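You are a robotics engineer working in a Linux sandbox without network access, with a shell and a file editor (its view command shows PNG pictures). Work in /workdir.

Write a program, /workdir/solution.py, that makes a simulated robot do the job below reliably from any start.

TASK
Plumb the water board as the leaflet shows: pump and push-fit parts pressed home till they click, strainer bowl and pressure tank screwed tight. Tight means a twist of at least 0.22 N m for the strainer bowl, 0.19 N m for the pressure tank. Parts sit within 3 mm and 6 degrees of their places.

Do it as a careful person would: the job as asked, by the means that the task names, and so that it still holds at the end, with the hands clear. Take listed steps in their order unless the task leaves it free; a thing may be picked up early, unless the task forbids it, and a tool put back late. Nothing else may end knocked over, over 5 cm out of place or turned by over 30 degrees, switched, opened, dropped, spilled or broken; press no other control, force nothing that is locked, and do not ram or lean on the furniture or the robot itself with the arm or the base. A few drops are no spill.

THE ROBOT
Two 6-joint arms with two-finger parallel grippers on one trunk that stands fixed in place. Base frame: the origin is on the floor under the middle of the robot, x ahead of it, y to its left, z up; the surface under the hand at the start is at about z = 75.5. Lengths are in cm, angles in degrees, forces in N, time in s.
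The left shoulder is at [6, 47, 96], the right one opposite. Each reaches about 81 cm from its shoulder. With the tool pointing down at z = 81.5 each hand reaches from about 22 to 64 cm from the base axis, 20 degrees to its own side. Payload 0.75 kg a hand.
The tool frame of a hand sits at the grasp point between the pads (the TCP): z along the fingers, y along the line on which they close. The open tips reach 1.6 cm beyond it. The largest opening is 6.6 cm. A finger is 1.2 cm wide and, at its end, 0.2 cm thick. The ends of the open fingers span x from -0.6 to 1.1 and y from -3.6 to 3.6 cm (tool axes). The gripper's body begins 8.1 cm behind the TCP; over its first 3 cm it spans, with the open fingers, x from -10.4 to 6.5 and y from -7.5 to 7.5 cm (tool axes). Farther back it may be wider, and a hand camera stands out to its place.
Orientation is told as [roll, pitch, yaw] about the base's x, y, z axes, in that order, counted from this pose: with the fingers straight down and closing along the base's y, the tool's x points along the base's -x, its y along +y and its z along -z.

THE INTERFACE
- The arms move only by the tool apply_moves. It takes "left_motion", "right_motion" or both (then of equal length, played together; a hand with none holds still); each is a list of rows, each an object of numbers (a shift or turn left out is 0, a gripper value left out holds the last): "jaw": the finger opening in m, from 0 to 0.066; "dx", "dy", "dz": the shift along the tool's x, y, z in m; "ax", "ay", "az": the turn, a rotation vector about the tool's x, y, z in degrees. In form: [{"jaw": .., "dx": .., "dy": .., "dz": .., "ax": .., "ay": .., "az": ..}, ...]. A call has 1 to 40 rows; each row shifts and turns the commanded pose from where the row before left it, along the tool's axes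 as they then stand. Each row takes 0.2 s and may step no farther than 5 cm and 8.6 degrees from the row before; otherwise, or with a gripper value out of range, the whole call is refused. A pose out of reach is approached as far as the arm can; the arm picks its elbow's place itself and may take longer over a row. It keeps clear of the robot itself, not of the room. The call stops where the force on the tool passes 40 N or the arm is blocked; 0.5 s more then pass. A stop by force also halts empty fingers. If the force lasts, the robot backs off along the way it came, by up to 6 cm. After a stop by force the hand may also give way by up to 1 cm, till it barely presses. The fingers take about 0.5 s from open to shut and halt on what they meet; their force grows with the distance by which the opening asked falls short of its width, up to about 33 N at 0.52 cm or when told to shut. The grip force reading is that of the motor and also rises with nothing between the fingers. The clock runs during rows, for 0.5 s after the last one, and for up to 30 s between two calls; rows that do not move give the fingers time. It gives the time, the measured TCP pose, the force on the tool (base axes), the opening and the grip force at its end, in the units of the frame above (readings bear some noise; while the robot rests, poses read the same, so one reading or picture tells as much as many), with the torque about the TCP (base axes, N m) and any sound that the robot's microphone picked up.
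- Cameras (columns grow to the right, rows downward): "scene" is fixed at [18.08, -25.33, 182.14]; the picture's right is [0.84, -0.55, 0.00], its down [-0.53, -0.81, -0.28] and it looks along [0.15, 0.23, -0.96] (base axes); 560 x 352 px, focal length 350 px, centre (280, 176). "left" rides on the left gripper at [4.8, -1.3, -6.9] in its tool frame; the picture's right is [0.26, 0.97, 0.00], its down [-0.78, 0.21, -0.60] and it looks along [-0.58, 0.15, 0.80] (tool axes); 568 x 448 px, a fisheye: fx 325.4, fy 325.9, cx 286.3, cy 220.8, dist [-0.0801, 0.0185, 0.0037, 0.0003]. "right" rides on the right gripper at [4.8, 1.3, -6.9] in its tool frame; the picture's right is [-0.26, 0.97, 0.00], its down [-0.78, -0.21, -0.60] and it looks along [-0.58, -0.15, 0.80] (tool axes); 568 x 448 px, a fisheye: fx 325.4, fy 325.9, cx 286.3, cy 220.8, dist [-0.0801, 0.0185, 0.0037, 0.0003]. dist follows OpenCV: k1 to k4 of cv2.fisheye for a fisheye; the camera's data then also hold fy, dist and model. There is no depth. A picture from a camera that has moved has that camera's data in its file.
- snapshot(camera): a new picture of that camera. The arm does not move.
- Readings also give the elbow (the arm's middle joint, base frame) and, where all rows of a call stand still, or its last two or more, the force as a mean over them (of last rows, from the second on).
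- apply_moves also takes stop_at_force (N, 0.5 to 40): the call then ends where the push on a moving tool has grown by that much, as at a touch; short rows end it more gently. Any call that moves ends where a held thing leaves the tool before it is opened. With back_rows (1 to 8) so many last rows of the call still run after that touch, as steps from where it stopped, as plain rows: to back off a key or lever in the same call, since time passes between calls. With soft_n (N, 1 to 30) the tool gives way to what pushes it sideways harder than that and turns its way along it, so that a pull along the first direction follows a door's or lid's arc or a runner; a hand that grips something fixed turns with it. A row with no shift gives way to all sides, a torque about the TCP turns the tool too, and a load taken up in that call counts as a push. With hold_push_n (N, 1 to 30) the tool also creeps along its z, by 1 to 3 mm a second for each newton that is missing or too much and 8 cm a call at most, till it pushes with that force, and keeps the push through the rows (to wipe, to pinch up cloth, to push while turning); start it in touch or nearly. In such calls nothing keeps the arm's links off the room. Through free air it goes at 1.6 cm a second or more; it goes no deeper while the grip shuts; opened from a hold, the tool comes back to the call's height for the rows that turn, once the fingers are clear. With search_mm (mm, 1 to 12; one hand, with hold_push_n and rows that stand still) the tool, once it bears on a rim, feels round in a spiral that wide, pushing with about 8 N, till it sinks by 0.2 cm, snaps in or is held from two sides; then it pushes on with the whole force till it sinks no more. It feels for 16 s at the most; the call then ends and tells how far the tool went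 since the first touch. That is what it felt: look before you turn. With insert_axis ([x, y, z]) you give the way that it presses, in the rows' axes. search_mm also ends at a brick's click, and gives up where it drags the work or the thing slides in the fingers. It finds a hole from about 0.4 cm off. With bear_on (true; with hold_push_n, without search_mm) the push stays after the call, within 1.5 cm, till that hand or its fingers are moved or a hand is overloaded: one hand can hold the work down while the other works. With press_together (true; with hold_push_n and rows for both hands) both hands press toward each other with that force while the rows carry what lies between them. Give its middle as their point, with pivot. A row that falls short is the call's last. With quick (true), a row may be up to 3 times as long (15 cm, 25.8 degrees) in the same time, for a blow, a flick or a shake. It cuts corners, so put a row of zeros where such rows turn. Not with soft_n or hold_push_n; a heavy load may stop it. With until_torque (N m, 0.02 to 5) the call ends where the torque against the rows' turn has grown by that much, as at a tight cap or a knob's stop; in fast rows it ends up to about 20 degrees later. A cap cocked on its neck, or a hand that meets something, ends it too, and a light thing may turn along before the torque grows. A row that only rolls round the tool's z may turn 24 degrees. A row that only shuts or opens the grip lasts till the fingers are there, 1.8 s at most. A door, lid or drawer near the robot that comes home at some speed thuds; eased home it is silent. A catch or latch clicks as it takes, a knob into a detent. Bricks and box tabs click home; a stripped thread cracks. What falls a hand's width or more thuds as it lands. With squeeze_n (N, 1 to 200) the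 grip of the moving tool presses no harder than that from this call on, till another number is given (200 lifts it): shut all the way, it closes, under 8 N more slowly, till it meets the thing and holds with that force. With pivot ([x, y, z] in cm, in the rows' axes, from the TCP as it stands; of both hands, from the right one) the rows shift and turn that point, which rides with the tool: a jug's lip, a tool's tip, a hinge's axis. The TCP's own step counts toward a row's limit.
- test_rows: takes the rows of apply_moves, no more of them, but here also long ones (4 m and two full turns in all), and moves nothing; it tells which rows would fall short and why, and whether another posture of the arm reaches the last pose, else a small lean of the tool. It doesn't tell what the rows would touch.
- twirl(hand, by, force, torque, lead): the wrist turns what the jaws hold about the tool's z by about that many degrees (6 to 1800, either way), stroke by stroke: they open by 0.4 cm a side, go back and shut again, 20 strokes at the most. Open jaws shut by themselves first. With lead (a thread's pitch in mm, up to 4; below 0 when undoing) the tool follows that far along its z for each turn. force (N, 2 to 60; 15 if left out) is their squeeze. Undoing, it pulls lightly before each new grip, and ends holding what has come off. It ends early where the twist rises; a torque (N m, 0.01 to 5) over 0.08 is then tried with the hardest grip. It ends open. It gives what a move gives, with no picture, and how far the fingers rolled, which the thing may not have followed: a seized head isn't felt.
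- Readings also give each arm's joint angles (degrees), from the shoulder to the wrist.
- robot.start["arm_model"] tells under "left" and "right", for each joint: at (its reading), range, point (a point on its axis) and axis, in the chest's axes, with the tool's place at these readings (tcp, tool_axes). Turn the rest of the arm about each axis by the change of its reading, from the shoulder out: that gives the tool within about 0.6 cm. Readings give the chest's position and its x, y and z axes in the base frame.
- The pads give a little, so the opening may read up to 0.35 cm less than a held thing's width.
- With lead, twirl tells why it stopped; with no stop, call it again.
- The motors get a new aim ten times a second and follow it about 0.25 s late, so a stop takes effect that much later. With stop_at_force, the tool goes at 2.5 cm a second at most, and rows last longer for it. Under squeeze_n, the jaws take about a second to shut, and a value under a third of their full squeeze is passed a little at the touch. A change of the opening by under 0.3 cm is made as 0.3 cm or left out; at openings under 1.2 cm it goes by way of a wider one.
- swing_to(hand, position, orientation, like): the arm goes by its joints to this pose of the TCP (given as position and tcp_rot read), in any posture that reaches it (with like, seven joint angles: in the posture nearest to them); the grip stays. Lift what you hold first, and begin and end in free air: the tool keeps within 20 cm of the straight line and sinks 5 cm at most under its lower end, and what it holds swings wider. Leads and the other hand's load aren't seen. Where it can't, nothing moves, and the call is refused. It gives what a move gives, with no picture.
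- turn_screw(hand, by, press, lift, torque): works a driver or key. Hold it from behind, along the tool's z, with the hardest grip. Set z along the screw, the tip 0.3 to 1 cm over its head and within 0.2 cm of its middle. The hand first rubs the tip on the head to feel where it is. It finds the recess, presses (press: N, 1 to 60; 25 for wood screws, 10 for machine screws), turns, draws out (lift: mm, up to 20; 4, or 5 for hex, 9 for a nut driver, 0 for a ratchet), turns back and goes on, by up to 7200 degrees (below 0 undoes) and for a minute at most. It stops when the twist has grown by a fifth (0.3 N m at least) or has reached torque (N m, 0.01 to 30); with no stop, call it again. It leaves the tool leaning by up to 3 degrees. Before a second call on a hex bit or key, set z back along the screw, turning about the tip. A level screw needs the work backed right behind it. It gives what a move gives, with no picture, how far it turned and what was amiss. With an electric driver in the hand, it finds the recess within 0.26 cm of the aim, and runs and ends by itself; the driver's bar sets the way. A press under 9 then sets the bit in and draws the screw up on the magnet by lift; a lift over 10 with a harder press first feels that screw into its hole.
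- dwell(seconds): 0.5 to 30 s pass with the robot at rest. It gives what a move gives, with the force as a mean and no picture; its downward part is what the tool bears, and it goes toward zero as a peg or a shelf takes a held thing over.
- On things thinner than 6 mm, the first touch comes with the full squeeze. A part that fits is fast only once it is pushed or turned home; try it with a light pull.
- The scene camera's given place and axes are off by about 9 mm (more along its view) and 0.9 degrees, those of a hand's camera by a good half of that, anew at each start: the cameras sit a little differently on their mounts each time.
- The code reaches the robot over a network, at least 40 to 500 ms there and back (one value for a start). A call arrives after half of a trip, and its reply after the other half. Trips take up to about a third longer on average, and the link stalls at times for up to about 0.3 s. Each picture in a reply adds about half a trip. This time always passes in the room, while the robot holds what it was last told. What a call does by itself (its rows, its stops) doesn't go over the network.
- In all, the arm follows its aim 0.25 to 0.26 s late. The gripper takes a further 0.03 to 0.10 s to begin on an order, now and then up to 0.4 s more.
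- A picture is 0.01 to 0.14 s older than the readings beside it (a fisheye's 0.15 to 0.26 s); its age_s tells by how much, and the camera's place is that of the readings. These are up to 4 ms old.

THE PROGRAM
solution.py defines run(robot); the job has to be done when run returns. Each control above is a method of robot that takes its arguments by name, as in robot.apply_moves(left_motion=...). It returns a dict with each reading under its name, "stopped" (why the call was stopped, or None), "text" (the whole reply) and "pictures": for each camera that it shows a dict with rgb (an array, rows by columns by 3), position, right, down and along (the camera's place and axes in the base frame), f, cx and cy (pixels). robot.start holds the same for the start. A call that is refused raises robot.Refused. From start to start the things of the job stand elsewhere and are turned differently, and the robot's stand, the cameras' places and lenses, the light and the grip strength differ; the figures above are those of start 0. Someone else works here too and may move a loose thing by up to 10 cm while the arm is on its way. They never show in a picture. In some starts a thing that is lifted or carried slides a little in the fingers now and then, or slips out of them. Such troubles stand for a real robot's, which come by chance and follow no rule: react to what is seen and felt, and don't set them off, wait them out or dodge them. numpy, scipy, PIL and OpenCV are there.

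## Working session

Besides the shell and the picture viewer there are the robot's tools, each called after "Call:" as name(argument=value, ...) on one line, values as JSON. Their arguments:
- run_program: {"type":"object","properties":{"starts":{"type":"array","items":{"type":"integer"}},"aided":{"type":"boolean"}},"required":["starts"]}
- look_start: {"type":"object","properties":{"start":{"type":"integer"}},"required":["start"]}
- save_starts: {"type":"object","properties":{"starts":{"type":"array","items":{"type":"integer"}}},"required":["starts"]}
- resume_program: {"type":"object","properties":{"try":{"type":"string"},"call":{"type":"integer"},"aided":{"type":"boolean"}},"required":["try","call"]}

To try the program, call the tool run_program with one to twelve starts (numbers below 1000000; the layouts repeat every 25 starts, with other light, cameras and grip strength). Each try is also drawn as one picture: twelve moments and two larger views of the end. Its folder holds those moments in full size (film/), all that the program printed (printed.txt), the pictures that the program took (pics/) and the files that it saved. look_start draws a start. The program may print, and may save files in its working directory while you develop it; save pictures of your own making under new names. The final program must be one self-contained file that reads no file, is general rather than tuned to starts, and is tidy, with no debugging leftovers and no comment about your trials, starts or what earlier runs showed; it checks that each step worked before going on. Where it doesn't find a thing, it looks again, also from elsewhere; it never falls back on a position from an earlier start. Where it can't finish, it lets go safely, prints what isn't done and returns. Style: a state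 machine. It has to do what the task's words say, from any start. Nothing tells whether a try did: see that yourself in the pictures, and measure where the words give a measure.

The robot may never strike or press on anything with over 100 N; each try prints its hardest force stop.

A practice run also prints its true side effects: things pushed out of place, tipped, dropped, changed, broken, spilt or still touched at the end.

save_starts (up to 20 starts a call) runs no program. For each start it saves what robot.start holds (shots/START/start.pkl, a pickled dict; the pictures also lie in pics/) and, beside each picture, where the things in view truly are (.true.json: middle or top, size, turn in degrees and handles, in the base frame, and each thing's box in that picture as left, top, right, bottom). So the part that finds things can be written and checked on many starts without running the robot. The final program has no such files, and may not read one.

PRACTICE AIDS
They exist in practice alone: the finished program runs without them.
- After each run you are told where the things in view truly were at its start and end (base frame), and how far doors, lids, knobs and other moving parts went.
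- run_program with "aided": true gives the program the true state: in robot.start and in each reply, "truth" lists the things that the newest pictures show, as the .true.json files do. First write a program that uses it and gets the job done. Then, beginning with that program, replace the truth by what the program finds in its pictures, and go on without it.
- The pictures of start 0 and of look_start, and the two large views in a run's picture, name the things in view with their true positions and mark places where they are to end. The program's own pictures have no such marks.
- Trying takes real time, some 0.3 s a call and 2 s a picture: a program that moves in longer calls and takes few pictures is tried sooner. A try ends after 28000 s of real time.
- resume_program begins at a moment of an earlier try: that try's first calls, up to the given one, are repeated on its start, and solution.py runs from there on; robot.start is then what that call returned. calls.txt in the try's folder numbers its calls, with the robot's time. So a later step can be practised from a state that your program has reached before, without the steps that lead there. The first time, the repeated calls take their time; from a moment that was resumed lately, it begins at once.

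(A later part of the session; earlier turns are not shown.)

View /workdir/runs/054_start614/film.png

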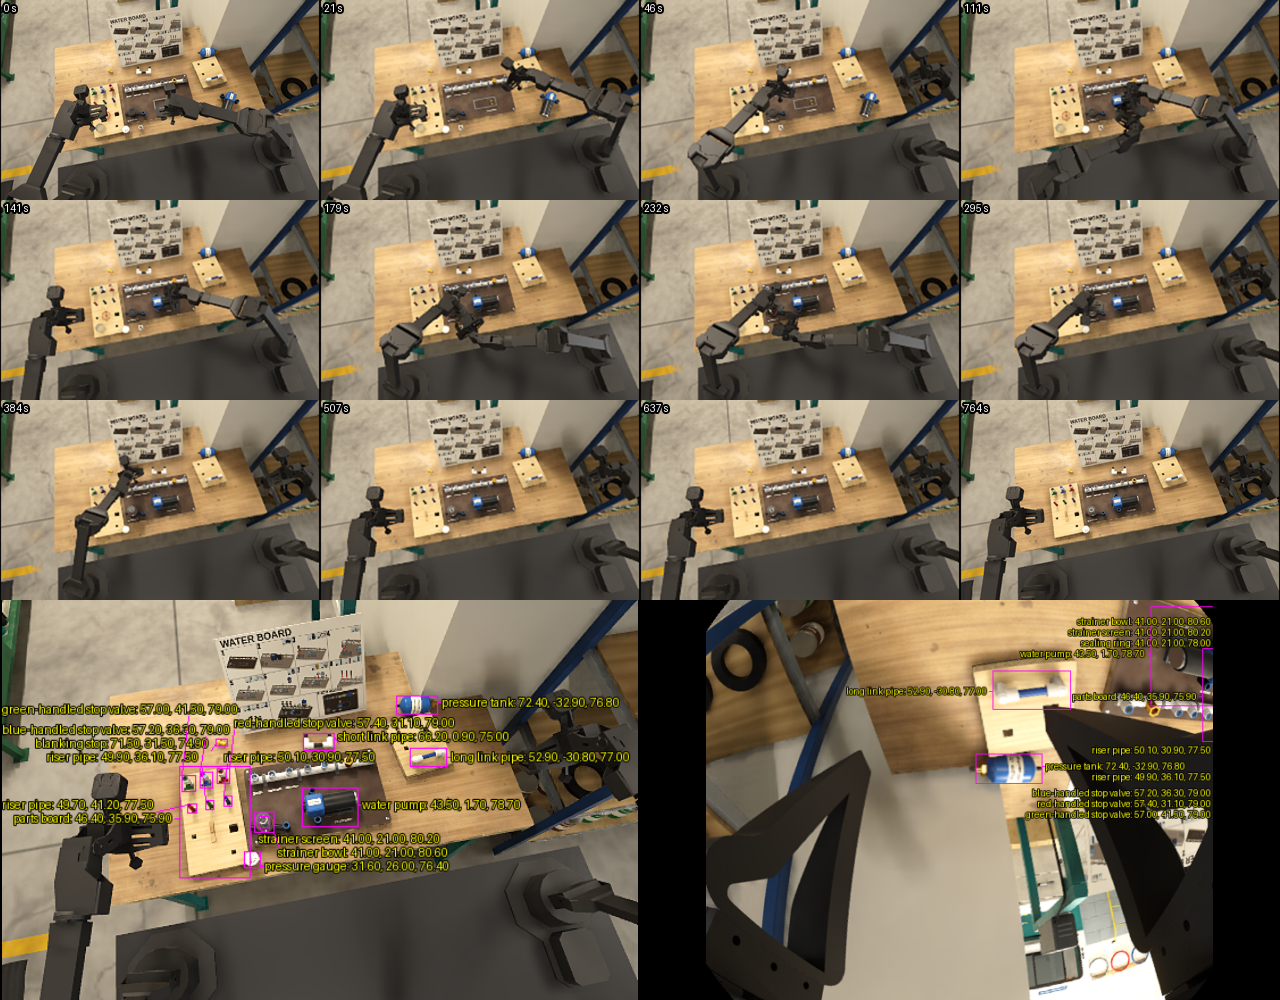

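View /workdir/runs/054_start618/film.png

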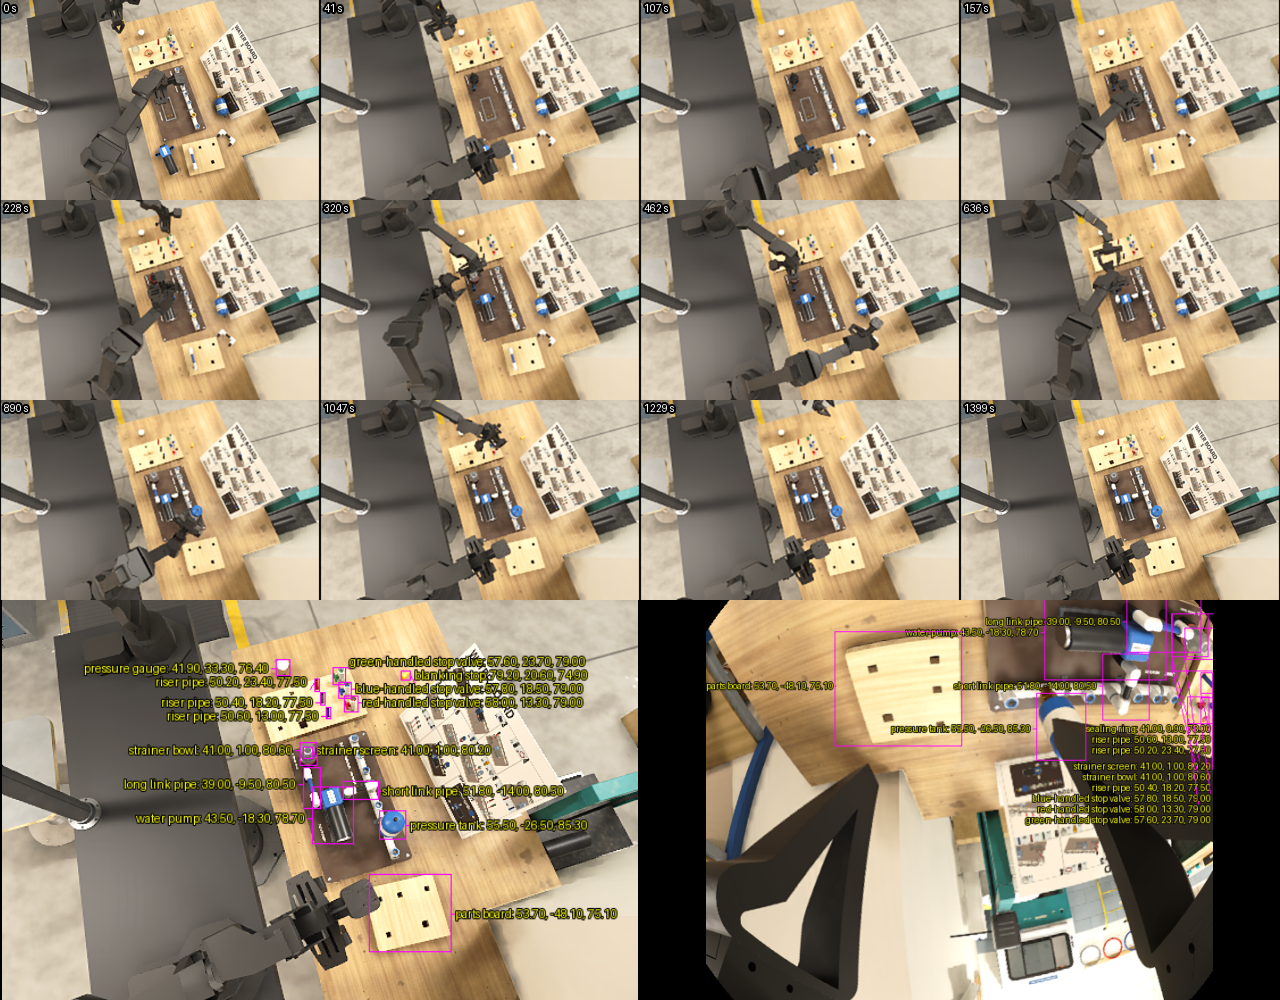

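```bash
cd /workdir && wc -l src/* && cat src/50_arm.py src/65_plan.py
```

```text
    23 src/00_head.py
     2 src/05_trace.py
   121 src/10_math.py
   201 src/20_solids.py
   155 src/30_parts.py
   161 src/35_jobs.py
   209 src/40_fit.py
   213 src/50_arm.py
   284 src/55_rig.py
   232 src/60_eyes.py
   220 src/62_find.py
   333 src/65_plan.py
   617 src/70_job.py
  2771 total
# ---------------------------------------------------------------- the arms

UPPER_ARM, FOREARM, HAND, BEND = np.hypot(30, 6), 30.0, 19.97, np.degrees(np.arctan2(30, 6))
FINGERS_DOWN = np.diag([-1.0, 1.0, -1.0])
WRIST_TO_TOOL = shift(HAND, 0, 0) @ turn(Y, -90) @ pose(FINGERS_DOWN)
JOINT_LIMITS = np.array([(-100, -85, 17, -165, 14, -168), (110, 71.3, 152, 165, 112, 168)], float)
PLAY = np.array([0.13, 0.65, 0.3, 0.08, 0.25, 0.17])           # degrees that friction holds each idle joint back
COMPLIANCE = np.array([0.27, 0.3, 0.19, 1.2, 0.6, 2.5])        # degrees that each joint gives per N m
ERROR_SPREAD = np.array([0.8, 0.4, 0.7, 2.8, 1.8, 2.4, 0.5, 0.3, 0.3, 0.3, 0.3, 0.2, 0.2, 0.08, 0.08, 0.08])
SHOULDER = np.eye(6)[1]
OPEN, FINGERTIP = 6.6, 1.6


def finger_shape(side):
    blade = [(x, side * y, z) for z, xs, ys in ((1.6, (-0.085, 0.955), (0, 0.01)), (-4, (-1.97, 2.05), (0.48, 2.59)))
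             for x in xs for y in ys]
    return Shape([Hull(blade, BLACK), Rod((1.6, side * 0.54, -4), (1.6, side * 2.6, -4), 0.6, BLACK, trust=-1),
                  box((-2.6, 2.4), (side * 0.7, side * 3.3), (-9, -3.95), BLACK, trust=-1)], 0.12)


FINGERS = {side: finger_shape(side) for side in (-1, 1)}


def finger_bodies(tool, width):
    return [Body('finger', shape, tool @ shift(0, side * width / 2, 0)) for side, shape in FINGERS.items()]


PALM = Shape([box((-2.6, 2.6), (-7.5, 7.5), (-12, -8), BLACK, trust=-1),
              box((2.6, 6.5), (-3, 3), (-12, -6.9), BLACK, trust=-1),
              Rod((0, 0, -9), (0, 0, -23), 3.6, BLACK, trust=-1)])


def finger_balls(width):
    """Balls (x, y, z, radius) that fill both fingers, in the tool frame."""
    balls = []
    for z in (1.5, 1.0, 0.4, -0.3, -1.2, -2.3, -3.6, -5.2, -7.0):
        back = 1.6 - z
        radius = min(0.08 + 0.16 * back, 1.15)
        xs = np.linspace(max(-0.085 - 0.336 * back, -2.7) + radius, 0.955 + 0.21 * back - radius, 3)
        balls += [(x, side * (width / 2 + 0.07 * back + radius), z, radius) for x in xs for side in (-1, 1)]
    return np.array(balls)


PALM_BALLS = np.array([(x, y, z, 1.1) for x in (-1.7, 1.7) for y in (-6.7, 6.7) for z in (-9, -10.6)]
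                      + [(0, y, -9.9, 2.4) for y in (-5.7, -2.85, 0, 2.85, 5.7)]
                      + [(4.7, -1, -8, 2.1), (4.7, 1, -8, 2.1), (3.2, 0, -11, 2.3),
                         (-8.2, -0.9, -12, 2.9), (-8.2, 0.9, -12, 2.9), (-4.2, 0, -13, 2.7),
                         (0, 0, -13.5, 3.4), (0, 0, -17, 3.3), (0, 0, -20, 3.8)])


def hand_balls(width):
    return np.vstack([finger_balls(width), PALM_BALLS])


def placed(poses, balls):
    centres = carry(poses, balls[:, :3])
    return np.concatenate([centres, np.broadcast_to(balls[:, 3:], centres.shape[:-1] + (1,))], -1)


class Arm:
    """Kinematics of one arm. Joint angles are as read; poses are true unless they are called nominal."""

    def __init__(self, side, start):
        self.side, self.sign = side, 1 if side == 'right' else -1
        self.shoulder = np.array(start['chest position']) + (5.97, -47 * self.sign, 0.03)
        self.error = np.zeros(len(ERROR_SPREAD))
        self.load, self.grip, self.handle, self.bias = None, None, None, np.eye(4)
        self.read(start)
        self.trim, self.tried = np.zeros(6), []
        self.guess_aim()
        self.stated_mount = inverse(self.nominal(self.joints)) @ View(start['pictures'][side]).pose
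        self.mount = self.stated_mount

    def read(self, reply):
        joints = np.delete(reply[f'{self.side}_joint angles'], 2)
        position = self.nominal(joints)[:3, 3]
        rates = self.jacobian(joints, position)[3:]
        miss = reply[f'{self.side}_position'] - position
        self.joints = joints + rates.T @ np.linalg.solve(rates @ rates.T + 0.1 * np.eye(3), miss)
        self.width = reply[f'{self.side}_width']
        self.force = np.array(reply[f'{self.side}_contact_force'])
        self.torque = np.array(reply[f'{self.side}_ft_torque'])
        self.follow()

    def follow(self):
        """Keeps the load with the hand."""
        if self.load:
            self.load.pose = self.tool @ inverse(self.grip)

    def _links(self, joints):
        q = np.moveaxis(np.asarray(joints, float), -1, 0)
        upper = shift(self.shoulder) @ turn(Z, self.sign * q[0]) @ turn(Y, q[1] - BEND)
        elbow = upper @ shift(UPPER_ARM, 0, 0) @ turn(Y, q[2] - 90 + BEND)
        wrist = elbow @ shift(FOREARM, 0, 0) @ turn(X, self.sign * q[3])
        return elbow, wrist, wrist @ turn(Y, q[4]) @ turn(X, self.sign * q[5]) @ WRIST_TO_TOOL

    def nominal(self, joints):
        return self._links(joints)[2]

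    def nominal_joints(self, tools):
        hand = tools @ inverse(WRIST_TO_TOOL)
        wrist = hand[..., :3, 3] - self.shoulder
        reach = norm(wrist)
        rise = np.degrees(np.arcsin(wrist[..., 2] / reach))
        upper, lower = (np.degrees(np.arccos(np.clip((a * a + reach ** 2 - b * b) / (2 * a * reach), -1, 1)))
                        for a, b in ((UPPER_ARM, FOREARM), (FOREARM, UPPER_ARM)))
        m = inverse(turn(Z, heading(wrist)) @ turn(Y, lower - rise)) @ hand
        wrist_angles = np.degrees([self.sign * np.arctan2(m[..., 1, 0], -m[..., 2, 0]),
                                   np.arccos(np.clip(m[..., 0, 0], -1, 1)),
                                   self.sign * np.arctan2(m[..., 0, 1], m[..., 0, 2])])
        return np.stack([self.sign * heading(wrist), BEND - rise - upper, 90 - BEND + upper + lower, *wrist_angles], -1)

    def _ends(self, error):
        """How the arm's foot and its hand sit differently from the drawing."""
        foot = nudged(shift(self.shoulder), np.r_[error[9:11], 0, error[6:9]]) @ shift(-self.shoulder)
        return foot, nudged(np.eye(4), np.r_[error[11:13], 0, error[13:16]])

    def forward(self, joints, error=None):
        error = self.error if error is None else error
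        foot, hand = self._ends(error)
        return foot @ self.nominal(joints + error[:6]) @ hand

    def solve(self, tools):
        foot, hand = self._ends(self.error)
        return self.nominal_joints(inverse(foot) @ tools @ inverse(hand)) - self.error[:6]

    @property
    def tool(self):
        return self.forward(self.joints)

    @staticmethod
    def slack(joints):
        """Degrees left to the nearest joint limit."""
        return np.minimum(joints - JOINT_LIMITS[0], JOINT_LIMITS[1] - joints).min(-1)

    def jacobian(self, joints, point):
        """The turn of the hand (degrees) and the shift of a point on it for a degree at each joint."""
        elbow, wrist, tool = self._links(joints)
        axes = np.array([self.sign * Z, elbow[:3, 1], elbow[:3, 1], self.sign * wrist[:3, 0], wrist[:3, 1],
                         self.sign * tool[:3, 2]])
        origins = np.array([self.shoulder, self.shoulder, elbow[:3, 3]] + 3 * [wrist[:3, 3]])
        return np.c_[axes, np.radians(np.cross(axes, point - origins))].T

    def give(self, joints, force, point, torque=(0, 0, 0)):
        """How far the aim must lie beyond the joints for the hand to exert this force and torque."""
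        return COMPLIANCE * (np.r_[torque, np.degrees(force) / 100] @ self.jacobian(joints, point))

    def softness(self, point, axis):
        """How far a point of the hand gives along the axis for each newton."""
        return axis @ self.jacobian(self.joints, point)[3:] @ self.give(self.joints, axis, point)

    def arc(self, point):
        """How a point of the hand moves as the shoulder sinks by a degree."""
        return self.jacobian(self.joints, point)[3:, 1]

    def sag(self, joints):
        """How far the weight of the arm and its load bends each joint."""
        tool = self.nominal(joints)
        own = np.array([0, -0.25 - 0.025 * norm(tool[:2, 3] - self.shoulder[:2]), -0.2, 0, -0.1, 0])
        return own + self.give(joints, (self.load.weight if self.load else 0) * Z, tool[:3, 3])

    def lag(self, joints):
        """How far the aim lies beyond the joints at rest, friction aside."""
        return self.sag(joints) + self.trim

    def guess_aim(self):
        self.aim, self.aim_known = self.joints + self.lag(self.joints), False

    @property
    def play(self):
        """Degrees that friction holds each joint back; at the shoulder it grows with the weight."""
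        return PLAY + 0.36 * SHOULDER * np.abs(self.sag(self.joints))

    @property
    def strain(self):
        """How far the aim pulls each joint against its friction and against what the hand touches."""
        return self.aim - self.joints - self.lag(self.joints)

    def learn(self, slid):
        """Corrects the lag after a move in free air. slid is the way of each joint that has just slid slowly."""
        excess = self.strain - np.where(slid, self.play * slid, np.clip(self.strain, -self.play, self.play))
        self.trim = np.clip(self.trim + 0.3 * excess, -0.9, 0.9)

    def staleness(self, tools):
        """A cost for tool poses that are like those already tried with this part."""
        cost = np.zeros(tools.shape[:-2])
        for tool in self.tried:
            turned = np.degrees(np.arccos(np.clip(((tools[..., :3, :3] * tool[:3, :3]).sum((-2, -1)) - 1) / 2, -1, 1)))
            cost += 5 * np.exp(-(turned / 25) ** 2 - (norm(tools[..., :3, 3] - tool[:3, 3]) / 5) ** 2)
        return cost

    def balls(self, joints, width):
        """Balls that fill the hand and the arm at each of a stack of postures."""
        forearm = placed(self._links(joints)[0], np.array([(x, 0, 0, 3.6) for x in (0, 6, 12, 18, 24)]))
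        return np.concatenate([placed(self.forward(joints), hand_balls(width)), forearm], -2)

    def rows_to(self, aims, pace=1.0):
        """Rows that take the aim through these postures, none longer than pace times the limit."""
        rows = []
        for aim in aims:
            count = max(1, int(np.ceil(norm(aim - self.aim) / 30 / pace)))
            while True:
                poses = self.nominal(self.aim + np.linspace(0, 1, count + 1)[:, None] * (aim - self.aim))
                steps = inverse(poses[:-1]) @ poses[1:]
                turns = Rotation.from_matrix(steps[:, :3, :3]).as_rotvec(degrees=True)
                excess = max(norm(steps[:, :3, 3]).max() / 4.9, norm(turns).max() / 8.5) / pace
                if excess <= 1:
                    break
                count = max(count + 1, int(count * excess))
            rows += [dict(zip(('dx', 'dy', 'dz', 'ax', 'ay', 'az'), map(float, (*step[:3, 3] / 100, *rotation))))
                     for step, rotation in zip(steps, turns)]
            self.aim = aim
        return rows
# ---------------------------------------------------------------- choosing grips and viewpoints

APPROACH, HOVER = 6.5, 3.0               # free way before a grip, and over a seat's mouth
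SIGHT = unit((-0.3, 0, 0.95))            # a line of sight that the fingers leave free, in the tool frame
LOOKS = np.array([turn(Z, h) @ turn(Y, -tilt) @ pose(FINGERS_DOWN) @ turn(Z, roll)
                  for tilt in (0, 15, 30, 45, 58) for h in (range(-90, 91, 18) if tilt else [0])
                  for roll in (0, 45, -45, 90, -90, 180)])
MEETING = np.array([36.0, 0.0, 100.0])
TUMBLES = np.array([pose(r, MEETING) for r in Rotation.random(600, random_state=0).as_matrix()])
GRAZE = -0.12                            # how far the hand's padded outline may reach into things, if it must
BENT = 50                                # degrees of the elbow under which friction reads like a hard push
HEAVY = 4                                # N of load from which that happens sooner
HANDING, LAYING = 9, 12                  # the cost of a handover, and of laying a part down

# A way to go on with a held part: where the part is to be brought, and with which grip the other hand takes it there.
Way = collections.namedtuple('Way', 'cost kind place index')


def stretch(joints):
    return (np.maximum(75 - joints[..., 2], 0) / 24) ** 2


def awkwardness(joints):
    """A cost for postures that are stretched out, twisted or near a joint's limit; infinite out of reach."""
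    slack = Arm.slack(joints)
    cost = 10 / np.maximum(slack, 1) + np.abs(joints[..., 3]) / 90 + np.abs(joints[..., 5]) / 200 + stretch(joints)
    return np.where(slack > 1.5, cost, np.inf)


def tightness(gaps, least=GRAZE):
    """A cost for passing close by something; high for grazing it, and infinite for a gap under the least."""
    return np.where(gaps > 0.03, 1.5 / (np.maximum(gaps, 0) + 0.25), np.where(gaps > least, 15 - 60 * gaps, np.inf))


def backed(tools, distance, rise=0):
    """Poses so far back from these, and higher by rise for each centimetre."""
    moved = tools @ shift(0, 0, -distance)
    moved[..., 2, 3] += distance * rise
    return moved


def floor_gaps(tools, width):
    """How high the hand stays over the level z = 0."""
    balls = placed(tools, hand_balls(width))
    return (balls[..., 2] - balls[..., 3]).min(-1)


def strokes(reachable):
    """How many spins in a row can be reached when turning clockwise from each spin."""
    counts, going = np.zeros(reachable.shape), reachable.copy()
    for k in range(1, len(SPINS)):
        going &= np.roll(reachable, k, -1)
        counts += going
    return counts


class Planner:
    """Finds ways to hold and to see things that are in reach and keep clear."""

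    def __init__(self, rig, board):
        self.rig, self.board = rig, board

    def efforts(self, arm, tools, widths, moves, skip, push=0, least=GRAZE):
        """The cost of pushing down so hard at each tool pose, with the hand also passing through the moves from it."""
        joints = arm.solve(tools)
        leads = COMPLIANCE[1] * push * norm(tools[:, :2, 3] - arm.shoulder[:2]) / 100
        costs, gaps = awkwardness(joints + leads[:, None] * SHOULDER), np.full(len(tools), 3.0)
        stages = [joints] + [arm.solve(moved) for moved in moves]
        for stage in stages[1:]:
            costs[(arm.slack(stage) < -1) | (np.abs(stage - joints).max(-1) > 50)] = np.inf
        for stage in stages:
            for width in np.unique(widths):
                chosen = np.flatnonzero(np.isfinite(costs) & (widths == width) & (gaps > least))
                if len(chosen):
                    gaps[chosen] = np.minimum(gaps[chosen], self.rig.gaps(arm.balls(stage[chosen], width), skip))
        return costs + tightness(gaps, least) + arm.staleness(tools)

    def pick_costs(self, arm, part, place, grips, least=GRAZE, wanted=True):
        """The cost of taking the part from a place with each of the wanted grips."""
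        costs = np.where(wanted, grips.costs, np.inf)
        valid = np.isfinite(costs)
        tools = place @ grips.poses[valid]
        moves = [backed(tools, back, grips.rises[valid]) for back in (APPROACH / 2, APPROACH)]
        moves.append(shift(0, 0, HOVER + 1) @ tools)
        costs[valid] += (self.efforts(arm, tools, grips.openings[valid], moves, [part], least=least)
                         + angle(tools[:, :3, 2], -Z) / 60)
        return costs

    def odd_grips(self, arm, part, handle, roll):
        """Breeds grips that are shallow, slanted or off the handle's middle, for a part in a tight spot."""
        random = np.random.default_rng(part.setbacks)
        low, high = np.transpose([(0, 360), (0, 180), sorted((0.25, handle.bite)), (-handle.slide, handle.slide),
                                  handle.slant, (-0.27, 0.27), (0, 1)])

        def poses(genes):
            return grip_poses(handle, *genes.T[:2], roll, *genes.T[2:6])

        def variant(bite, _, slant, shove, rise):
            skew = 5 * round(abs(slant - np.mean(handle.slant)) / 5)
            width = handle.diameter / np.cos(np.radians(skew)) + 1.1 * np.tan(np.radians(skew))
            cost = handle.cost + 1 + skew / 12 + 3 * abs(handle.bite - bite) + 2 * abs(shove) + rise
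            use = SHIFT if skew > 5 else handle.use
            return handle._replace(diameter=width, cost=cost, use=use, play=0.8, rise=rise)

        genes = low + (high - low) * random.random((40000, 7)) ** (1, 1, 3, 1, 1, 1, 1)
        tools = part.pose @ poses(genes)
        genes = genes[(tools[:, 2, 2] < -0.3) & np.isfinite(awkwardness(arm.solve(tools)))][:1000]
        for spread in (0.3, 0.25, 0.2, 0.15, 0.1, 0.05, 0):
            grips = Grips(part, poses(genes), [variant(*each[2:]) for each in genes])
            if not spread or not len(genes):
                return grips
            best = genes[cheapest(self.pick_costs(arm, part, part.pose, grips, -1.2), 25)]
            young = np.repeat(best, 8, 0)
            young += spread * np.r_[25, 25, (high - low)[2:]] * random.normal(size=young.shape)
            young[:, 2:] = np.clip(young[:, 2:], low[2:], high[2:])
            genes = np.vstack([best, young])

    def fixing_costs(self, arm, part, grips, widths):
        """The cost of fixing the part with each grip, at each of the spins that its seat allows."""
        spins = np.arange(0, 360, 360 / part.folds if part.folds else 10 if part.joint == 'screw' else 5)
        seats = self.board.pose @ part.seat @ turn(Z, spins)
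        tools = (seats @ grips[:, None]).reshape(-1, 4, 4)
        above = shift(0, 0, part.depth + HOVER) @ tools
        if part.joint == 'drop':
            tools = shift(0, 0, part.depth + 0.5) @ tools
        moves = [tools @ shift(0, 0, -APPROACH / 2), above]
        widths = np.minimum(np.repeat(widths, len(seats)) + 0.8, OPEN)
        costs = self.efforts(arm, tools, widths, moves, [part], part.push).reshape(len(grips), len(seats))
        joints = arm.solve(tools).reshape(costs.shape + (6,))
        costs += stretch(joints) * (8 if part.weight > HEAVY else 0.5)
        if part.joint == 'screw':
            elbows = np.where(np.isfinite(costs), joints[..., 2], 0)
            counts = strokes(elbows > np.clip(elbows.max(1, keepdims=True) - 12, 0, BENT))
            costs = np.where(counts >= 3, costs + 50 / (counts + 1), np.inf)
        lean = angle(grips[:, :3, 2], -Z)[:, None]
        return costs + (lean / 35) ** 2 + (lean / 55) ** 8, seats

    def ways_on(self, arm, grip, handle, outlook):
        """Yields the ways to go on from a grip, the simplest first. Each comes after the least that it can cost."""
        part = outlook.part
        yield 0
        if handle.use == FIX:
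            costs, places = self.fixing_costs(arm, part, grip[None], [handle.diameter])
            yield Way(costs.min(), 'fix', places[costs.argmin()], None)
        if handle.use != SHIFT:
            yield HANDING + 4
            yield self.passing(arm, part, grip, handle.diameter, outlook.fixing[self.rig.other(arm)] + HANDING)
        yield LAYING + 6
        yield self.resting_place(arm, grip, handle.diameter, outlook)
        if handle.use != SHIFT:
            yield 2 * HANDING + 8
            yield self.passing(arm, part, grip, handle.diameter, outlook.passing[self.rig.other(arm)] + HANDING)

    def way_on(self, *held, limit=np.inf, depth=4):
        """The cheapest way on, if there is one under the limit among the first few kinds."""
        best = Way(limit, None, None, None)
        for way in self.ways_on(*held):
            if isinstance(way, Way):
                best = min(best, way, key=lambda each: each.cost)
            elif way >= best.cost or (depth := depth - 1) < 0:
                break
        return best

    def pick_for(self, part):
        """The arm, the grip and the handle to pick the part up with, minding what has to follow."""
        outlook, picks, best = Outlook(self, part), [], (np.inf, None, None, None)
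        for arm in self.rig.arms:
            costs = self.pick_costs(arm, part, part.pose, part.grips)
            totals = costs + outlook.fixing[arm]
            if totals.min() < best[0]:
                best = totals.min(), arm, part.grips, totals.argmin()
            picks += [(costs[k], arm, part.grips, k) for k in varied(costs, 30)]
        if min([pick[0] for pick in picks], default=np.inf) > 7:
            for arm, handle, roll in itertools.product(self.rig.arms, part.handles, (0, 180)):
                grips = self.odd_grips(arm, part, handle, roll)
                costs = self.pick_costs(arm, part, part.pose, grips)
                picks += [(costs[k], arm, grips, k) for use in (FIX, PASS, SHIFT)
                          for k in cheapest(np.where(grips.uses == use, costs, np.inf), 1)]
        for rank, (cost, arm, grips, index) in enumerate(sorted(picks, key=lambda pick: pick[0])):
            way = self.way_on(arm, grips.poses[index], grips.handles[index], outlook, limit=best[0] - cost,
                              depth=4 if rank < (16 if best[0] > 40 else 4) else 2)
            if way.kind:
                best = cost + way.cost, arm, grips, index
        if best[1] is None:
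            raise Trouble(f'no grip on the {part.name} is in reach')
        _, arm, grips, index = best
        return arm, grips.poses[index], grips.handles[index]

    def passing(self, giver, part, grip, width, costs):
        """The best handover, given what each grip will cost the taker afterwards."""
        taker, grips, best = self.rig.other(giver), part.grips, Way(np.inf, None, None, None)
        costs = costs + grips.beside(grip, width, costs < costs.min() + 12)
        giving = awkwardness(giver.solve(TUMBLES @ grip))
        places, giving = TUMBLES[np.isfinite(giving)], giving[np.isfinite(giving)]
        for index in cheapest(costs, 25):
            tools = places @ grips.poses[index]
            taking = awkwardness(taker.solve(tools)) + awkwardness(taker.solve(tools @ shift(0, 0, -APPROACH)))
            total = costs[index] + giving + taking / 2 + taker.staleness(tools)
            for k in cheapest(np.where(total < best.cost, total, np.inf), 3):
                first = giver.balls(giver.solve(places[k] @ grip), width)
                second = taker.balls(taker.solve(tools[k]), width)
                if self.rig.gaps(np.vstack([first, second]), [part]) > 1.5 and ball_gaps(first[-8:], second[-8:]) > 1:
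                    best = Way(total[k], 'pass', places[k], index)
                    break
        return best

    def swing_range(self, arm, tool, axis_point):
        """How far the open hand can turn each way from this pose, round an upright axis."""
        ends = []
        for way in (-1, 1):
            angles = way * np.arange(0, 340, 5)
            joints = arm.solve(turn_about(axis_point, Z, angles) @ tool)
            gaps = self.rig.gaps(arm.balls(joints, min(arm.handle.diameter + 1.1, OPEN)), [arm.load])
            free = (arm.slack(joints) > 4) & (gaps > 0.15) & (joints[:, 2] > min(BENT, joints[0, 2] - 10))
            free = free[1:] & (np.abs(np.diff(joints, axis=0)).max(1) < 20)
            ends.append(angles[np.cumprod(free).sum()])
        return ends

    def resting_place(self, arm, grip, width, outlook):
        """The best place on the table or the board to lay the part down, for a better grip afterwards."""
        rig, part, grips, best = self.rig, outlook.part, outlook.part.grips, Way(np.inf, None, None, None)
        spots = carry(self.board.pose, grid(np.arange(-11, 17, 2.5), np.arange(-54, 55, 2.5), [0]))
        spots[:, 2] = np.where(self.board.distance(spots - Z, 1.0) < 0, BOARD_TOP, TABLE)
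        spots = spots[rig.gaps(np.c_[spots + 2 * Z, np.zeros(len(spots))][:, None], [part]) > 1.9]
        handy = np.minimum(*(norm(spots[:, :2] - each.shoulder[:2] - (32, 20 * each.sign)) for each in rig.arms))
        worst = min(costs.min() for costs in outlook.fixing.values()) + 3 * HANDING + handy / 8
        for rest in resting_poses(part):
            rests = rest @ turn(Z, np.arange(part.folds) * 360 / part.folds if part.folds else SPINS)
            rest = rests[floor_gaps(rests @ grip, width + 1).argmax()]
            if floor_gaps(rest @ grip, width + 1) < -0.3 or carry(rest, part.shape.middle)[2] > 5:
                continue
            places, hopes = translations(spots)[:, None] @ turn(Z, np.arange(0, 360, 30)) @ rest, worst[:, None]
            for taker, costs in outlook.onward.items():
                costs = costs + tightness(floor_gaps(rest @ grips.poses, grips.openings.max())) + 2
                for index in varied(costs, 20):
                    hopes = np.minimum(hopes, costs[index] + awkwardness(taker.solve(places @ grips.poses[index])))
            if not part.folds and abs(rest[2, 2]) > 0.99:
                hopes = hopes.min(1, keepdims=True)
            costs = LAYING + awkwardness(arm.solve(places @ grip)) + arm.staleness(places @ grip)
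            hopes = costs + hopes
            for k in zip(*np.unravel_index(cheapest(hopes.ravel(), 600), hopes.shape)):
                if hopes[k] < best.cost - 1 and self.has_room(arm, part, places[k], grip, width):
                    cost = costs[k] + min(worst[k[0]], outlook.prospect(places[k]))
                    best = min(best, Way(cost, 'lay', places[k], None), key=lambda way: way.cost)
        return best

    def has_room(self, arm, part, place, grip, width):
        """Whether the part can be laid at the place, clear of other things and of the board's edge."""
        marks = carry(place, part.shape.marks)
        feet = marks[marks[:, 2] < marks[:, 2].min() + 1.2]
        over_board = self.board.distance(np.c_[feet[:, :2], np.full(len(feet), BOARD_TOP - 1)], 1.0) < 0
        return (over_board.all() == over_board.any()
                and self.rig.gaps(np.c_[marks + 2 * Z, np.zeros(len(marks))], [part]) > 1.8
                and self.rig.gaps(arm.balls(arm.solve(shift(Z) @ place @ grip), width + 1), [part]) > 0.4)

    def viewpoint(self, arm, target, distances, merit, skip=(), clear=3):
        """A posture whose camera has a free view of the target. merit gives a cost for lines of sight.

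        Things within clear of the target may be in the way.
        """
        other = self.rig.other(arm)
        looks = turn(Z, heading(target - arm.shoulder)) @ LOOKS
        tools = np.concatenate([shift(target) @ looks @ shift(-arm.mount[:3, 3] - d * SIGHT) for d in distances])
        joints = arm.solve(tools)
        sights = target - carry(tools, arm.mount[:3, 3])
        costs = awkwardness(joints) + np.abs(joints - arm.joints).max(1) / 150 + merit(sights)
        for chosen in np.array_split(cheapest(costs, 240), 6):
            if len(chosen):
                lengths = np.linspace(clear, norm(sights[chosen]) - 3, 10).T
                lines = target - unit(sights[chosen])[:, None] * lengths[..., None]
                lines = np.concatenate([lines, np.zeros(lines.shape[:2] + (1,))], -1)
                free = np.minimum(self.rig.gaps(lines, skip), ball_gaps(lines, other.balls(other.joints, other.width)))
                room = self.rig.clearance(arm, joints[chosen], OPEN)
                total = costs[chosen] + tightness(free) + tightness(room - 2.2) / 2
                if np.isfinite(total.min()):
                    return joints[chosen[total.argmin()]]
        raise NoWay(f'no free view for the {arm.side} camera')


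class Outlook:
    """What the rest of the way to its seat costs with a part, for each arm and each of the part's grips."""

    def __init__(self, planner, part):
        self.planner, self.part, self.fixing, self.prospects = planner, part, {}, {}
        grips = part.grips
        for arm in planner.rig.arms:
            costs = np.where(grips.uses == FIX, grips.costs, np.inf)[::grips.stride]
            valid = np.flatnonzero(np.isfinite(costs))
            chosen = valid * grips.stride
            costs[valid] += planner.fixing_costs(arm, part, grips.poses[chosen], grips.widths[chosen])[0].min(1)
            self.fixing[arm] = np.repeat(costs, grips.stride)

    def passing(self):
        """The costs if the part is handed over, and fixed by the other arm."""
        grips, result = self.part.grips, {}
        for taker, fixing in self.fixing.items():
            costs = np.full(len(fixing), np.inf)
            for k in varied(fixing, 3):
                beside = grips.beside(grips.poses[k], grips.widths[k])
                costs = np.minimum(costs, HANDING + grips.costs + beside + fixing[k])
            result[self.planner.rig.other(taker)] = np.repeat(costs.reshape(-1, grips.stride).min(1), grips.stride)
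        return result

    def onward(self):
        """The costs by the best means: fixing the part, handing it over, or laying it down once more."""
        return {arm: np.min([costs, self.passing[arm] + 4, self.part.grips.costs + LAYING + 6 + costs.min()], 0)
                for arm, costs in self.fixing.items()}

    def prospect(self, place):
        """The cost of taking the part from a place, and of the rest of the way."""
        part = self.part
        key = (place[:3, 0 if part.folds else 2:].round(2) + 0.0).tobytes()
        if key not in self.prospects:
            sample = np.arange(len(part.grips.poses)) % 3 == 0
            self.prospects[key] = min(
                np.min(costs + self.planner.pick_costs(arm, part, place, part.grips, wanted=sample & (costs < np.inf)))
                for arm, costs in self.onward.items())
        return self.prospects[key]


def cheapest(costs, count):
    """Indices of the lowest finite costs."""
    order = np.argsort(costs)[:count]
    return order[np.isfinite(costs[order])]


def varied(costs, count):
    """Indices of the cheapest grips, no two of which differ in their spin alone."""
    spins = costs.reshape(-1, len(SPINS))
    kinds = cheapest(spins.min(1), count)
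    return kinds * len(SPINS) + spins[kinds].argmin(1)
```

```bash
cd /workdir && cat src/70_job.py | head -330
```

```text
# ---------------------------------------------------------------- the job

# Where each camera looks in the survey: x, y to its own side, tilt, heading and roll.
SURVEY = np.array([(44, 2, 10, 0, 0), (31, 14, 0, 0, -30), (44, 22, 30, 45, 70), (29, 33, 0, 0, 0), (29, 52, 0, 0, 30),
                   (49, 42, 0, 0, 0), (66, 33, 15, 0, 0), (64, 12, 30, -25, -45), (57, -2, 32, 5, 10)])
UNSEEN = Body('unseen', Shape([box((22, 95), (-75, 75), (TABLE, 88.5), WOOD)]), np.eye(4))
PATIENCE = 12                            # setbacks with one part before the job is given up
DIPS = 9                                 # tries at a seat's mouth before the grip is thought over
THREAD = 800                             # degrees that a thread takes at least
TWIST = 0.4                              # N m at which a thread is left


class Lost(Trouble):
    """The part isn't where it was believed to be."""


class Job:
    """The state machine. Each state is a method that returns the next one."""

    def __init__(self, robot):
        self.rig = Rig(robot)
        self.eyes = Eyes(self.rig)
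        self.board = self.eyes.board
        self.planner = Planner(self.rig, self.board)
        self.parts = make_parts()
        self.stands = Body('rack', rack_shape()), Body('holder', holder_shape())
        self.part = self.parts[0]
        self.arm = self.source = self.way = self.seat = self.hold = self.swing = self.last_seen = self.trouble = None
        self.rounds, self.watched, self.dips, self.beside = 0, False, 0, np.zeros(2)

    def step(self, state):
        try:
            return state()
        except (Trouble, self.rig.robot.Refused) as trouble:
            trace('TROUBLE', str(trouble)[:150])
            print(f'Setback at the {self.part.name}: {trouble}')
            self.trouble = trouble
            self.part.setbacks += 1
            if state == self.finish:
                return None
            return self.recover if self.part.setbacks <= PATIENCE else self.finish

    # -- finding things

    def look_round(self):
        """Views of the whole table, from other places each time."""
        rig, views, random = self.rig, [], np.random.default_rng(self.rounds)
        self.rounds += 1
        with rig.minding(UNSEEN):
            for arm in (rig.right, rig.left):
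                views.append(self.eyes.view(arm))
                changes = random.normal(size=SURVEY.shape) * (2, 4, 5, 15, 20) * (self.rounds > 1)
                for x, y, tilt, swung, roll in SURVEY + changes:
                    target = np.array([x, -arm.sign * y, RACK_TOP])
                    look = (turn(Z, heading(target - arm.shoulder) + arm.sign * swung) @ turn(Y, -tilt)
                            @ pose(FINGERS_DOWN) @ turn(Z, arm.sign * roll))
                    posture = arm.solve(shift(target) @ look @ shift(-arm.mount[:3, 3] - 30 * SIGHT))
                    if arm.slack(posture) > 1 and rig.gaps(arm.balls(posture, OPEN), [UNSEEN]) > 1.5:
                        with contextlib.suppress(NoWay):
                            rig.travel(arm, posture, OPEN)
                            views.append(self.eyes.view(arm))
                rig.park(arm)
        return views

    def look_at(self, place):
        """Views of a place from five sides."""
        rig, views, target = self.rig, [], np.r_[place[:2], RACK_TOP + 1]
        arm = min(rig.arms, key=lambda arm: norm(arm.shoulder - target))
        side = turn(Z, 137.5 * self.part.setbacks)[:3, 0]

        def merit(sights):
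            used = sum(4 * np.exp(-(angle(sights, target - view.position) / 25) ** 2) for view in views)
            return norm(sights) / 8 + unit(sights) @ (3 * Z + side) + used

        space = Body('unseen', Shape([upright(0, 0, -3, 1.5 * self.part.shape.reach, 11, WOOD)]), shift(target))
        with rig.minding(space):
            for _ in range(5):
                with contextlib.suppress(NoWay):
                    rig.travel(arm, self.planner.viewpoint(arm, target, (23, 28, 34), merit, [space], 6), OPEN)
                    views.append(self.eyes.view(arm))
        return views

    def survey(self):
        """Looks over the whole table, and finds everything that isn't fitted yet."""
        views, earlier = self.look_round(), {part: part.pose for part in self.parts if part.pose is not None}
        if not self.rig.bodies:
            self.eyes.orient(views)
        self.rig.bodies = known = [self.board, Body('wall', wall_shape(), self.board.pose)]
        known += [part for part in self.parts if part.fitted or part.entered]
        rack, holder = self.stands
        survey = Survey(views, known)
        for stand, x, y, z in ((rack, 0, 32, RACK_TOP), (holder, 11, -34, RACK_TOP),
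                               (Body('leaflet', leaflet_shape()), 24, 0, TABLE)):
            survey.find_stand(stand, shift(*(self.board.position[:2] + (x, y)), z))
            known.append(stand)
        for part in self.parts:
            if part not in known and any(survey.find_at_home(part, home) for home in homes(part, rack, holder)):
                known.append(part)
        for sure, span in ((0.25, 25), (0.25, 11), (0, 25)):
            survey = Survey(views, known, span)
            for part in sorted(self.parts, key=lambda part: -part.shape.reach):
                if part not in known and survey.find_part(part) > part.faint + sure:
                    known.append(part)
        missing = [part for part in self.parts if part not in known]
        for part in missing:
            part.pose = earlier[part] if part in earlier and survey.is_free(part, earlier[part]) else None
        known += missing
        return self.survey if self.rounds < 2 and any(part.pose is None for part in missing) else self.choose

    def locate(self):
        """Looks for the part round where it last was: on its stand, lying about, or in its seat."""
        part = self.part
        if part.pose is not None:
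            self.last_seen, part.pose = part.middle, None
        if self.last_seen is None:
            return self.survey
        views = self.look_at(self.last_seen)
        survey = Survey(views, [body for body in self.rig.bodies if body.pose is not None])
        if not any(survey.find_at_home(part, home) for home in homes(part, *self.stands)):
            share, lying = survey.find_part(part), part.pose
            if self.seat is not None and self.eyes.spot_seated(part, views, self.seat) > max(share, part.faint):
                return self.judge
            part.pose = lying if share > part.faint + 0.1 else None
        if part.pose is None:
            return self.survey
        trace('located', part.middle)
        if norm(part.middle - self.last_seen) > 1:
            part.bar = part.faint
        return self.pick

    def choose(self):
        """Turns to the first part that isn't fitted yet."""
        waiting = [part for part in self.parts if not part.fitted]
        if not waiting:
            return self.finish
        if waiting[0] is not self.part:
            self.part, self.seat, self.last_seen = waiting[0], None, None
            for arm in self.rig.arms:
                arm.tried = []
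        return self.regrip if self.part.entered else self.pick

    # -- getting hold of a part

    def take(self, arm, grip, handle):
        """Closes the hand on the part with this grip, looking twice on the way."""
        part, rig, giver = self.part, self.rig, self.rig.other(arm)
        trace('take', arm.side, handle=handle, at=part.middle, tilt=angle(part.pose[:3, 2], Z))
        arm.tried.append(part.pose @ grip)
        rig.travel(arm, arm.solve(backed(part.pose @ grip, APPROACH, handle.rise)), handle.opening)
        level = part.middle[2]
        for reach in (1.4, 0.5):
            view, before = self.eyes.view(arm), part.pose
            if giver.load:
                options = translations(grid(*3 * [steps(reach / 2, reach / 6)])) @ part.pose
                share = self.eyes.spot(part, [view], options, tied(part, shift(part.middle), 2, reach / 3))
            else:
                share = self.eyes.spot_standing(part, view, reach, level)
            if share < part.bar * (1 if reach > 1 else 0.7):
                part.pose, part.bar = before, 0.7 * part.bar
                raise Lost(f'the {part.name} is not in its place')
            if giver.load:
                giver.grip = inverse(part.pose) @ giver.tool
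            if reach > 1:
                rig.line(arm, backed(part.pose @ grip, 3.2, handle.rise), 0.15)
        axis = unit((part.pose @ grip)[:3, 2] - handle.rise * Z)
        rig.settle(arm, backed(part.pose @ grip, 2.6, handle.rise), axis=axis, within=0.15)
        if rig.creep(arm, part.pose @ grip, PAD, axis, 0.9):
            rig.settle(arm, part.pose @ grip, axis=axis, within=0.1, tries=3)
        elif norm((part.pose @ grip - arm.tool)[:3, 3]) > 0.45:
            raise Lost(f'the fingers met something at the {part.name}')
        miss = offset(grip @ shift(PAD), inverse(part.pose) @ arm.tool @ shift(PAD))
        rig.grip(arm, *part.pinch)
        trace('gripped', miss=miss, width=arm.width, wanted=handle.diameter, lean=angle(grip[:3, 2], -Z), tilt=angle(axis, -Z), q=arm.joints)
        if not part.holds(arm.width, handle) or handle.use != SHIFT and arm.width < handle.diameter - 0.4:
            raise Lost(f'the fingers missed the {part.name}')
        closing, square = grip[:3, 1], np.cross(grip[:3, 1], handle.axis)
        miss -= np.r_[square * (miss[:3] @ square), closing * (miss[3:] @ closing)]
        giver.load, arm.load, arm.handle, arm.grip = None, part, handle, nudged(grip @ shift(PAD), miss) @ shift(-PAD)
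        self.arm, arm.bias, part.leans = arm, np.eye(4), False

    def let_go(self, arm):
        """Opens the fingers a little and draws the hand back."""
        arm.load = None
        self.rig.grip(arm, min(arm.width + 1.1, OPEN))
        self.rig.line(arm, arm.tool @ shift(0, 0, -APPROACH / 2), 0.15)

    def pick(self):
        if self.part.pose is None:
            raise Lost(f'the {self.part.name} has not been seen')
        self.take(*self.planner.pick_for(self.part))
        self.source, self.part.turned = self.part.pose, 0
        return self.lift

    def lift(self):
        if self.is_at_seat():
            self.draw_out()
        self.rig.line(self.arm, shift(0, 0, HOVER + 1) @ self.arm.tool, 0.08)
        return self.inspect

    def inspect(self):
        """Looks how the part lies in the hand, and decides how to go on with it."""
        arm, part = self.arm, self.part
        self.eyes.spot_held(arm, [self.eyes.view(arm)], arm.tool, 0.6)
        self.way = self.planner.way_on(arm, arm.grip, arm.handle, Outlook(self.planner, part))
        trace('way', self.way.kind, self.way.cost, lean=angle(arm.grip[:3, 2], -Z), w=arm.width)
        return {'fix': self.align, 'pass': self.hand_over, 'lay': self.set_down, None: self.put_back}[self.way.kind]

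    def hand_over(self):
        giver, grips = self.arm, self.part.grips
        self.rig.travel(giver, giver.solve(self.way.place @ giver.grip))
        self.eyes.spot_held(giver, [self.eyes.view(giver)], giver.tool, 0.6)
        self.take(self.rig.other(giver), grips.poses[self.way.index], grips.handles[self.way.index])
        self.let_go(giver)
        self.rig.line(giver, giver.tool @ shift(0, 0, -APPROACH / 2))
        return self.inspect

    def lay(self, place):
        """Lowers the part to this pose or till it touches down, and lets go."""
        arm, tool = self.arm, place @ self.arm.grip
        self.rig.travel(arm, arm.solve(shift(0, 0, HOVER) @ tool))
        self.rig.creep(arm, shift(0, 0, -0.3) @ tool, PAD, -Z, 0.9)
        trace('laid', miss=offset(tool, arm.tool), F=arm.force)
        self.part.pose = place
        self.let_go(arm)

    def set_down(self):
        """Lays the part where it can be picked up better."""
        self.lay(self.way.place)
        return self.again

    def again(self):
        self.part.setbacks += 1
        return self.pick if self.part.setbacks <= PATIENCE else self.finish

    def put_back(self):
        self.lay(self.source)
        raise Lost(f'the {self.part.name} could not be used as it was held')

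    # -- bringing it to its seat

    def height(self):
        """How far the part is above its seat."""
        return self.part.position[2] - self.seat[2, 3]

    def aside(self):
        """How far the part is beside its seat."""
        return self.part.position[:2] - self.seat[:2, 3]

    def is_at_seat(self):
        return self.seat is not None and self.part.pose is not None and norm(self.aside()) < 1.5

    def is_in(self):
        """Whether the part stands upright in its seat's mouth."""
        part = self.part
        return (self.is_at_seat() and norm(self.aside()) < 0.35 and -0.8 < self.height() < part.depth - part.sink
                and angle(part.pose[:3, 2], Z) < 8)

    def has_clicked(self):
        return self.part.joint == 'push' and self.is_at_seat() and 'snap' in self.rig.heard

    def over(self, height):
        """The tool's pose with the part so far above its seat."""
        return shift(*self.beside, height) @ self.seat @ self.arm.grip

    @property
    def foot(self):
        """The part's lower end, in the tool frame."""
        return inverse(self.arm.grip)[:3, 3]

    def watch(self, across):
        """Has the other camera look on from the side, as squarely across this direction as it can."""
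        other, across = self.rig.other(self.arm), unit(across * (1, 1, 0))

        def merit(sights):
            return norm(sights) / 6 + 4 * (unit(sights) @ across) ** 2 + 8 * unit(sights)[:, 2] ** 2

        with contextlib.suppress(NoWay):
            mouth = self.seat[:3, 3] + (self.part.depth + 0.5) * Z
            self.rig.travel(other, self.planner.viewpoint(other, mouth, (14, 18, 23, 29, 36), merit, [self.part]), OPEN)
            self.watched = True

    def measure(self, reach, twice=False):
        """Finds the held part's pose against the board with both cameras, the other one from one side or from two.

        The holding hand drifts while the other changes sides, so the first side's view is carried along with it.
        """
        arm, other, earlier = self.arm, self.rig.other(self.arm), []
        if self.rig.is_parked(other) or not self.watched:
            self.watch(np.cross(self.over(0)[:3, 1], Z))
        if twice:
            first, tool = self.eyes.view(other), arm.tool
            earlier = [first] * self.eyes.anchor(first)
            self.watch(first.position - self.seat[:3, 3])
            drift = arm.tool @ inverse(tool)
            for thing in (first, *first.hand):
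                thing.pose = drift @ thing.pose
        views = self.eyes.both_views(arm) + earlier
        hand = views[0].pose @ inverse(arm.mount)
        arm.grip = arm.grip @ inverse(arm.bias)
        seen = self.eyes.spot_held(arm, views, hand, reach)
        arm.bias = inverse(hand) @ arm.tool
        arm.grip = arm.grip @ arm.bias
        arm.follow()
        return seen

    def align(self):
        """Holds the part over its seat."""
        arm, self.seat = self.arm, self.way.place
        self.watched, self.dips, self.beside, self.rig.heard = False, 0, np.zeros(2), ''
        arm.tried.append(self.over(0))
        self.rig.travel(arm, arm.solve(self.over(self.part.depth + HOVER)))
        arm.bias = np.eye(4)
        self.measure(0.8)
        if arm.slack(arm.solve(self.over(0))) < 0:
            raise NoWay(f'the seat is out of reach as the {self.part.name} is held')
        return self.drop if self.part.joint == 'drop' else self.dip

    def draw_out(self):
        """Pulls the part clear of its seat. A steady pull doesn't wedge it as a straight move would."""
        for force in (3, 5, 8, 12, 16):
            if self.height() < self.part.depth + 0.1:
                self.rig.bear(self.arm, self.arm.tool, -force, self.foot)
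                self.show(f'drawn {force}')

    def hover(self, height, twice=False):
        """Holds the part still so far over its seat, and measures where it truly is."""
        self.rig.line(self.arm, self.over(height), 0.1)
        self.rig.settle(self.arm, self.over(height), self.foot, within=0.2, tries=2)
        self.measure(0.4, twice)
```

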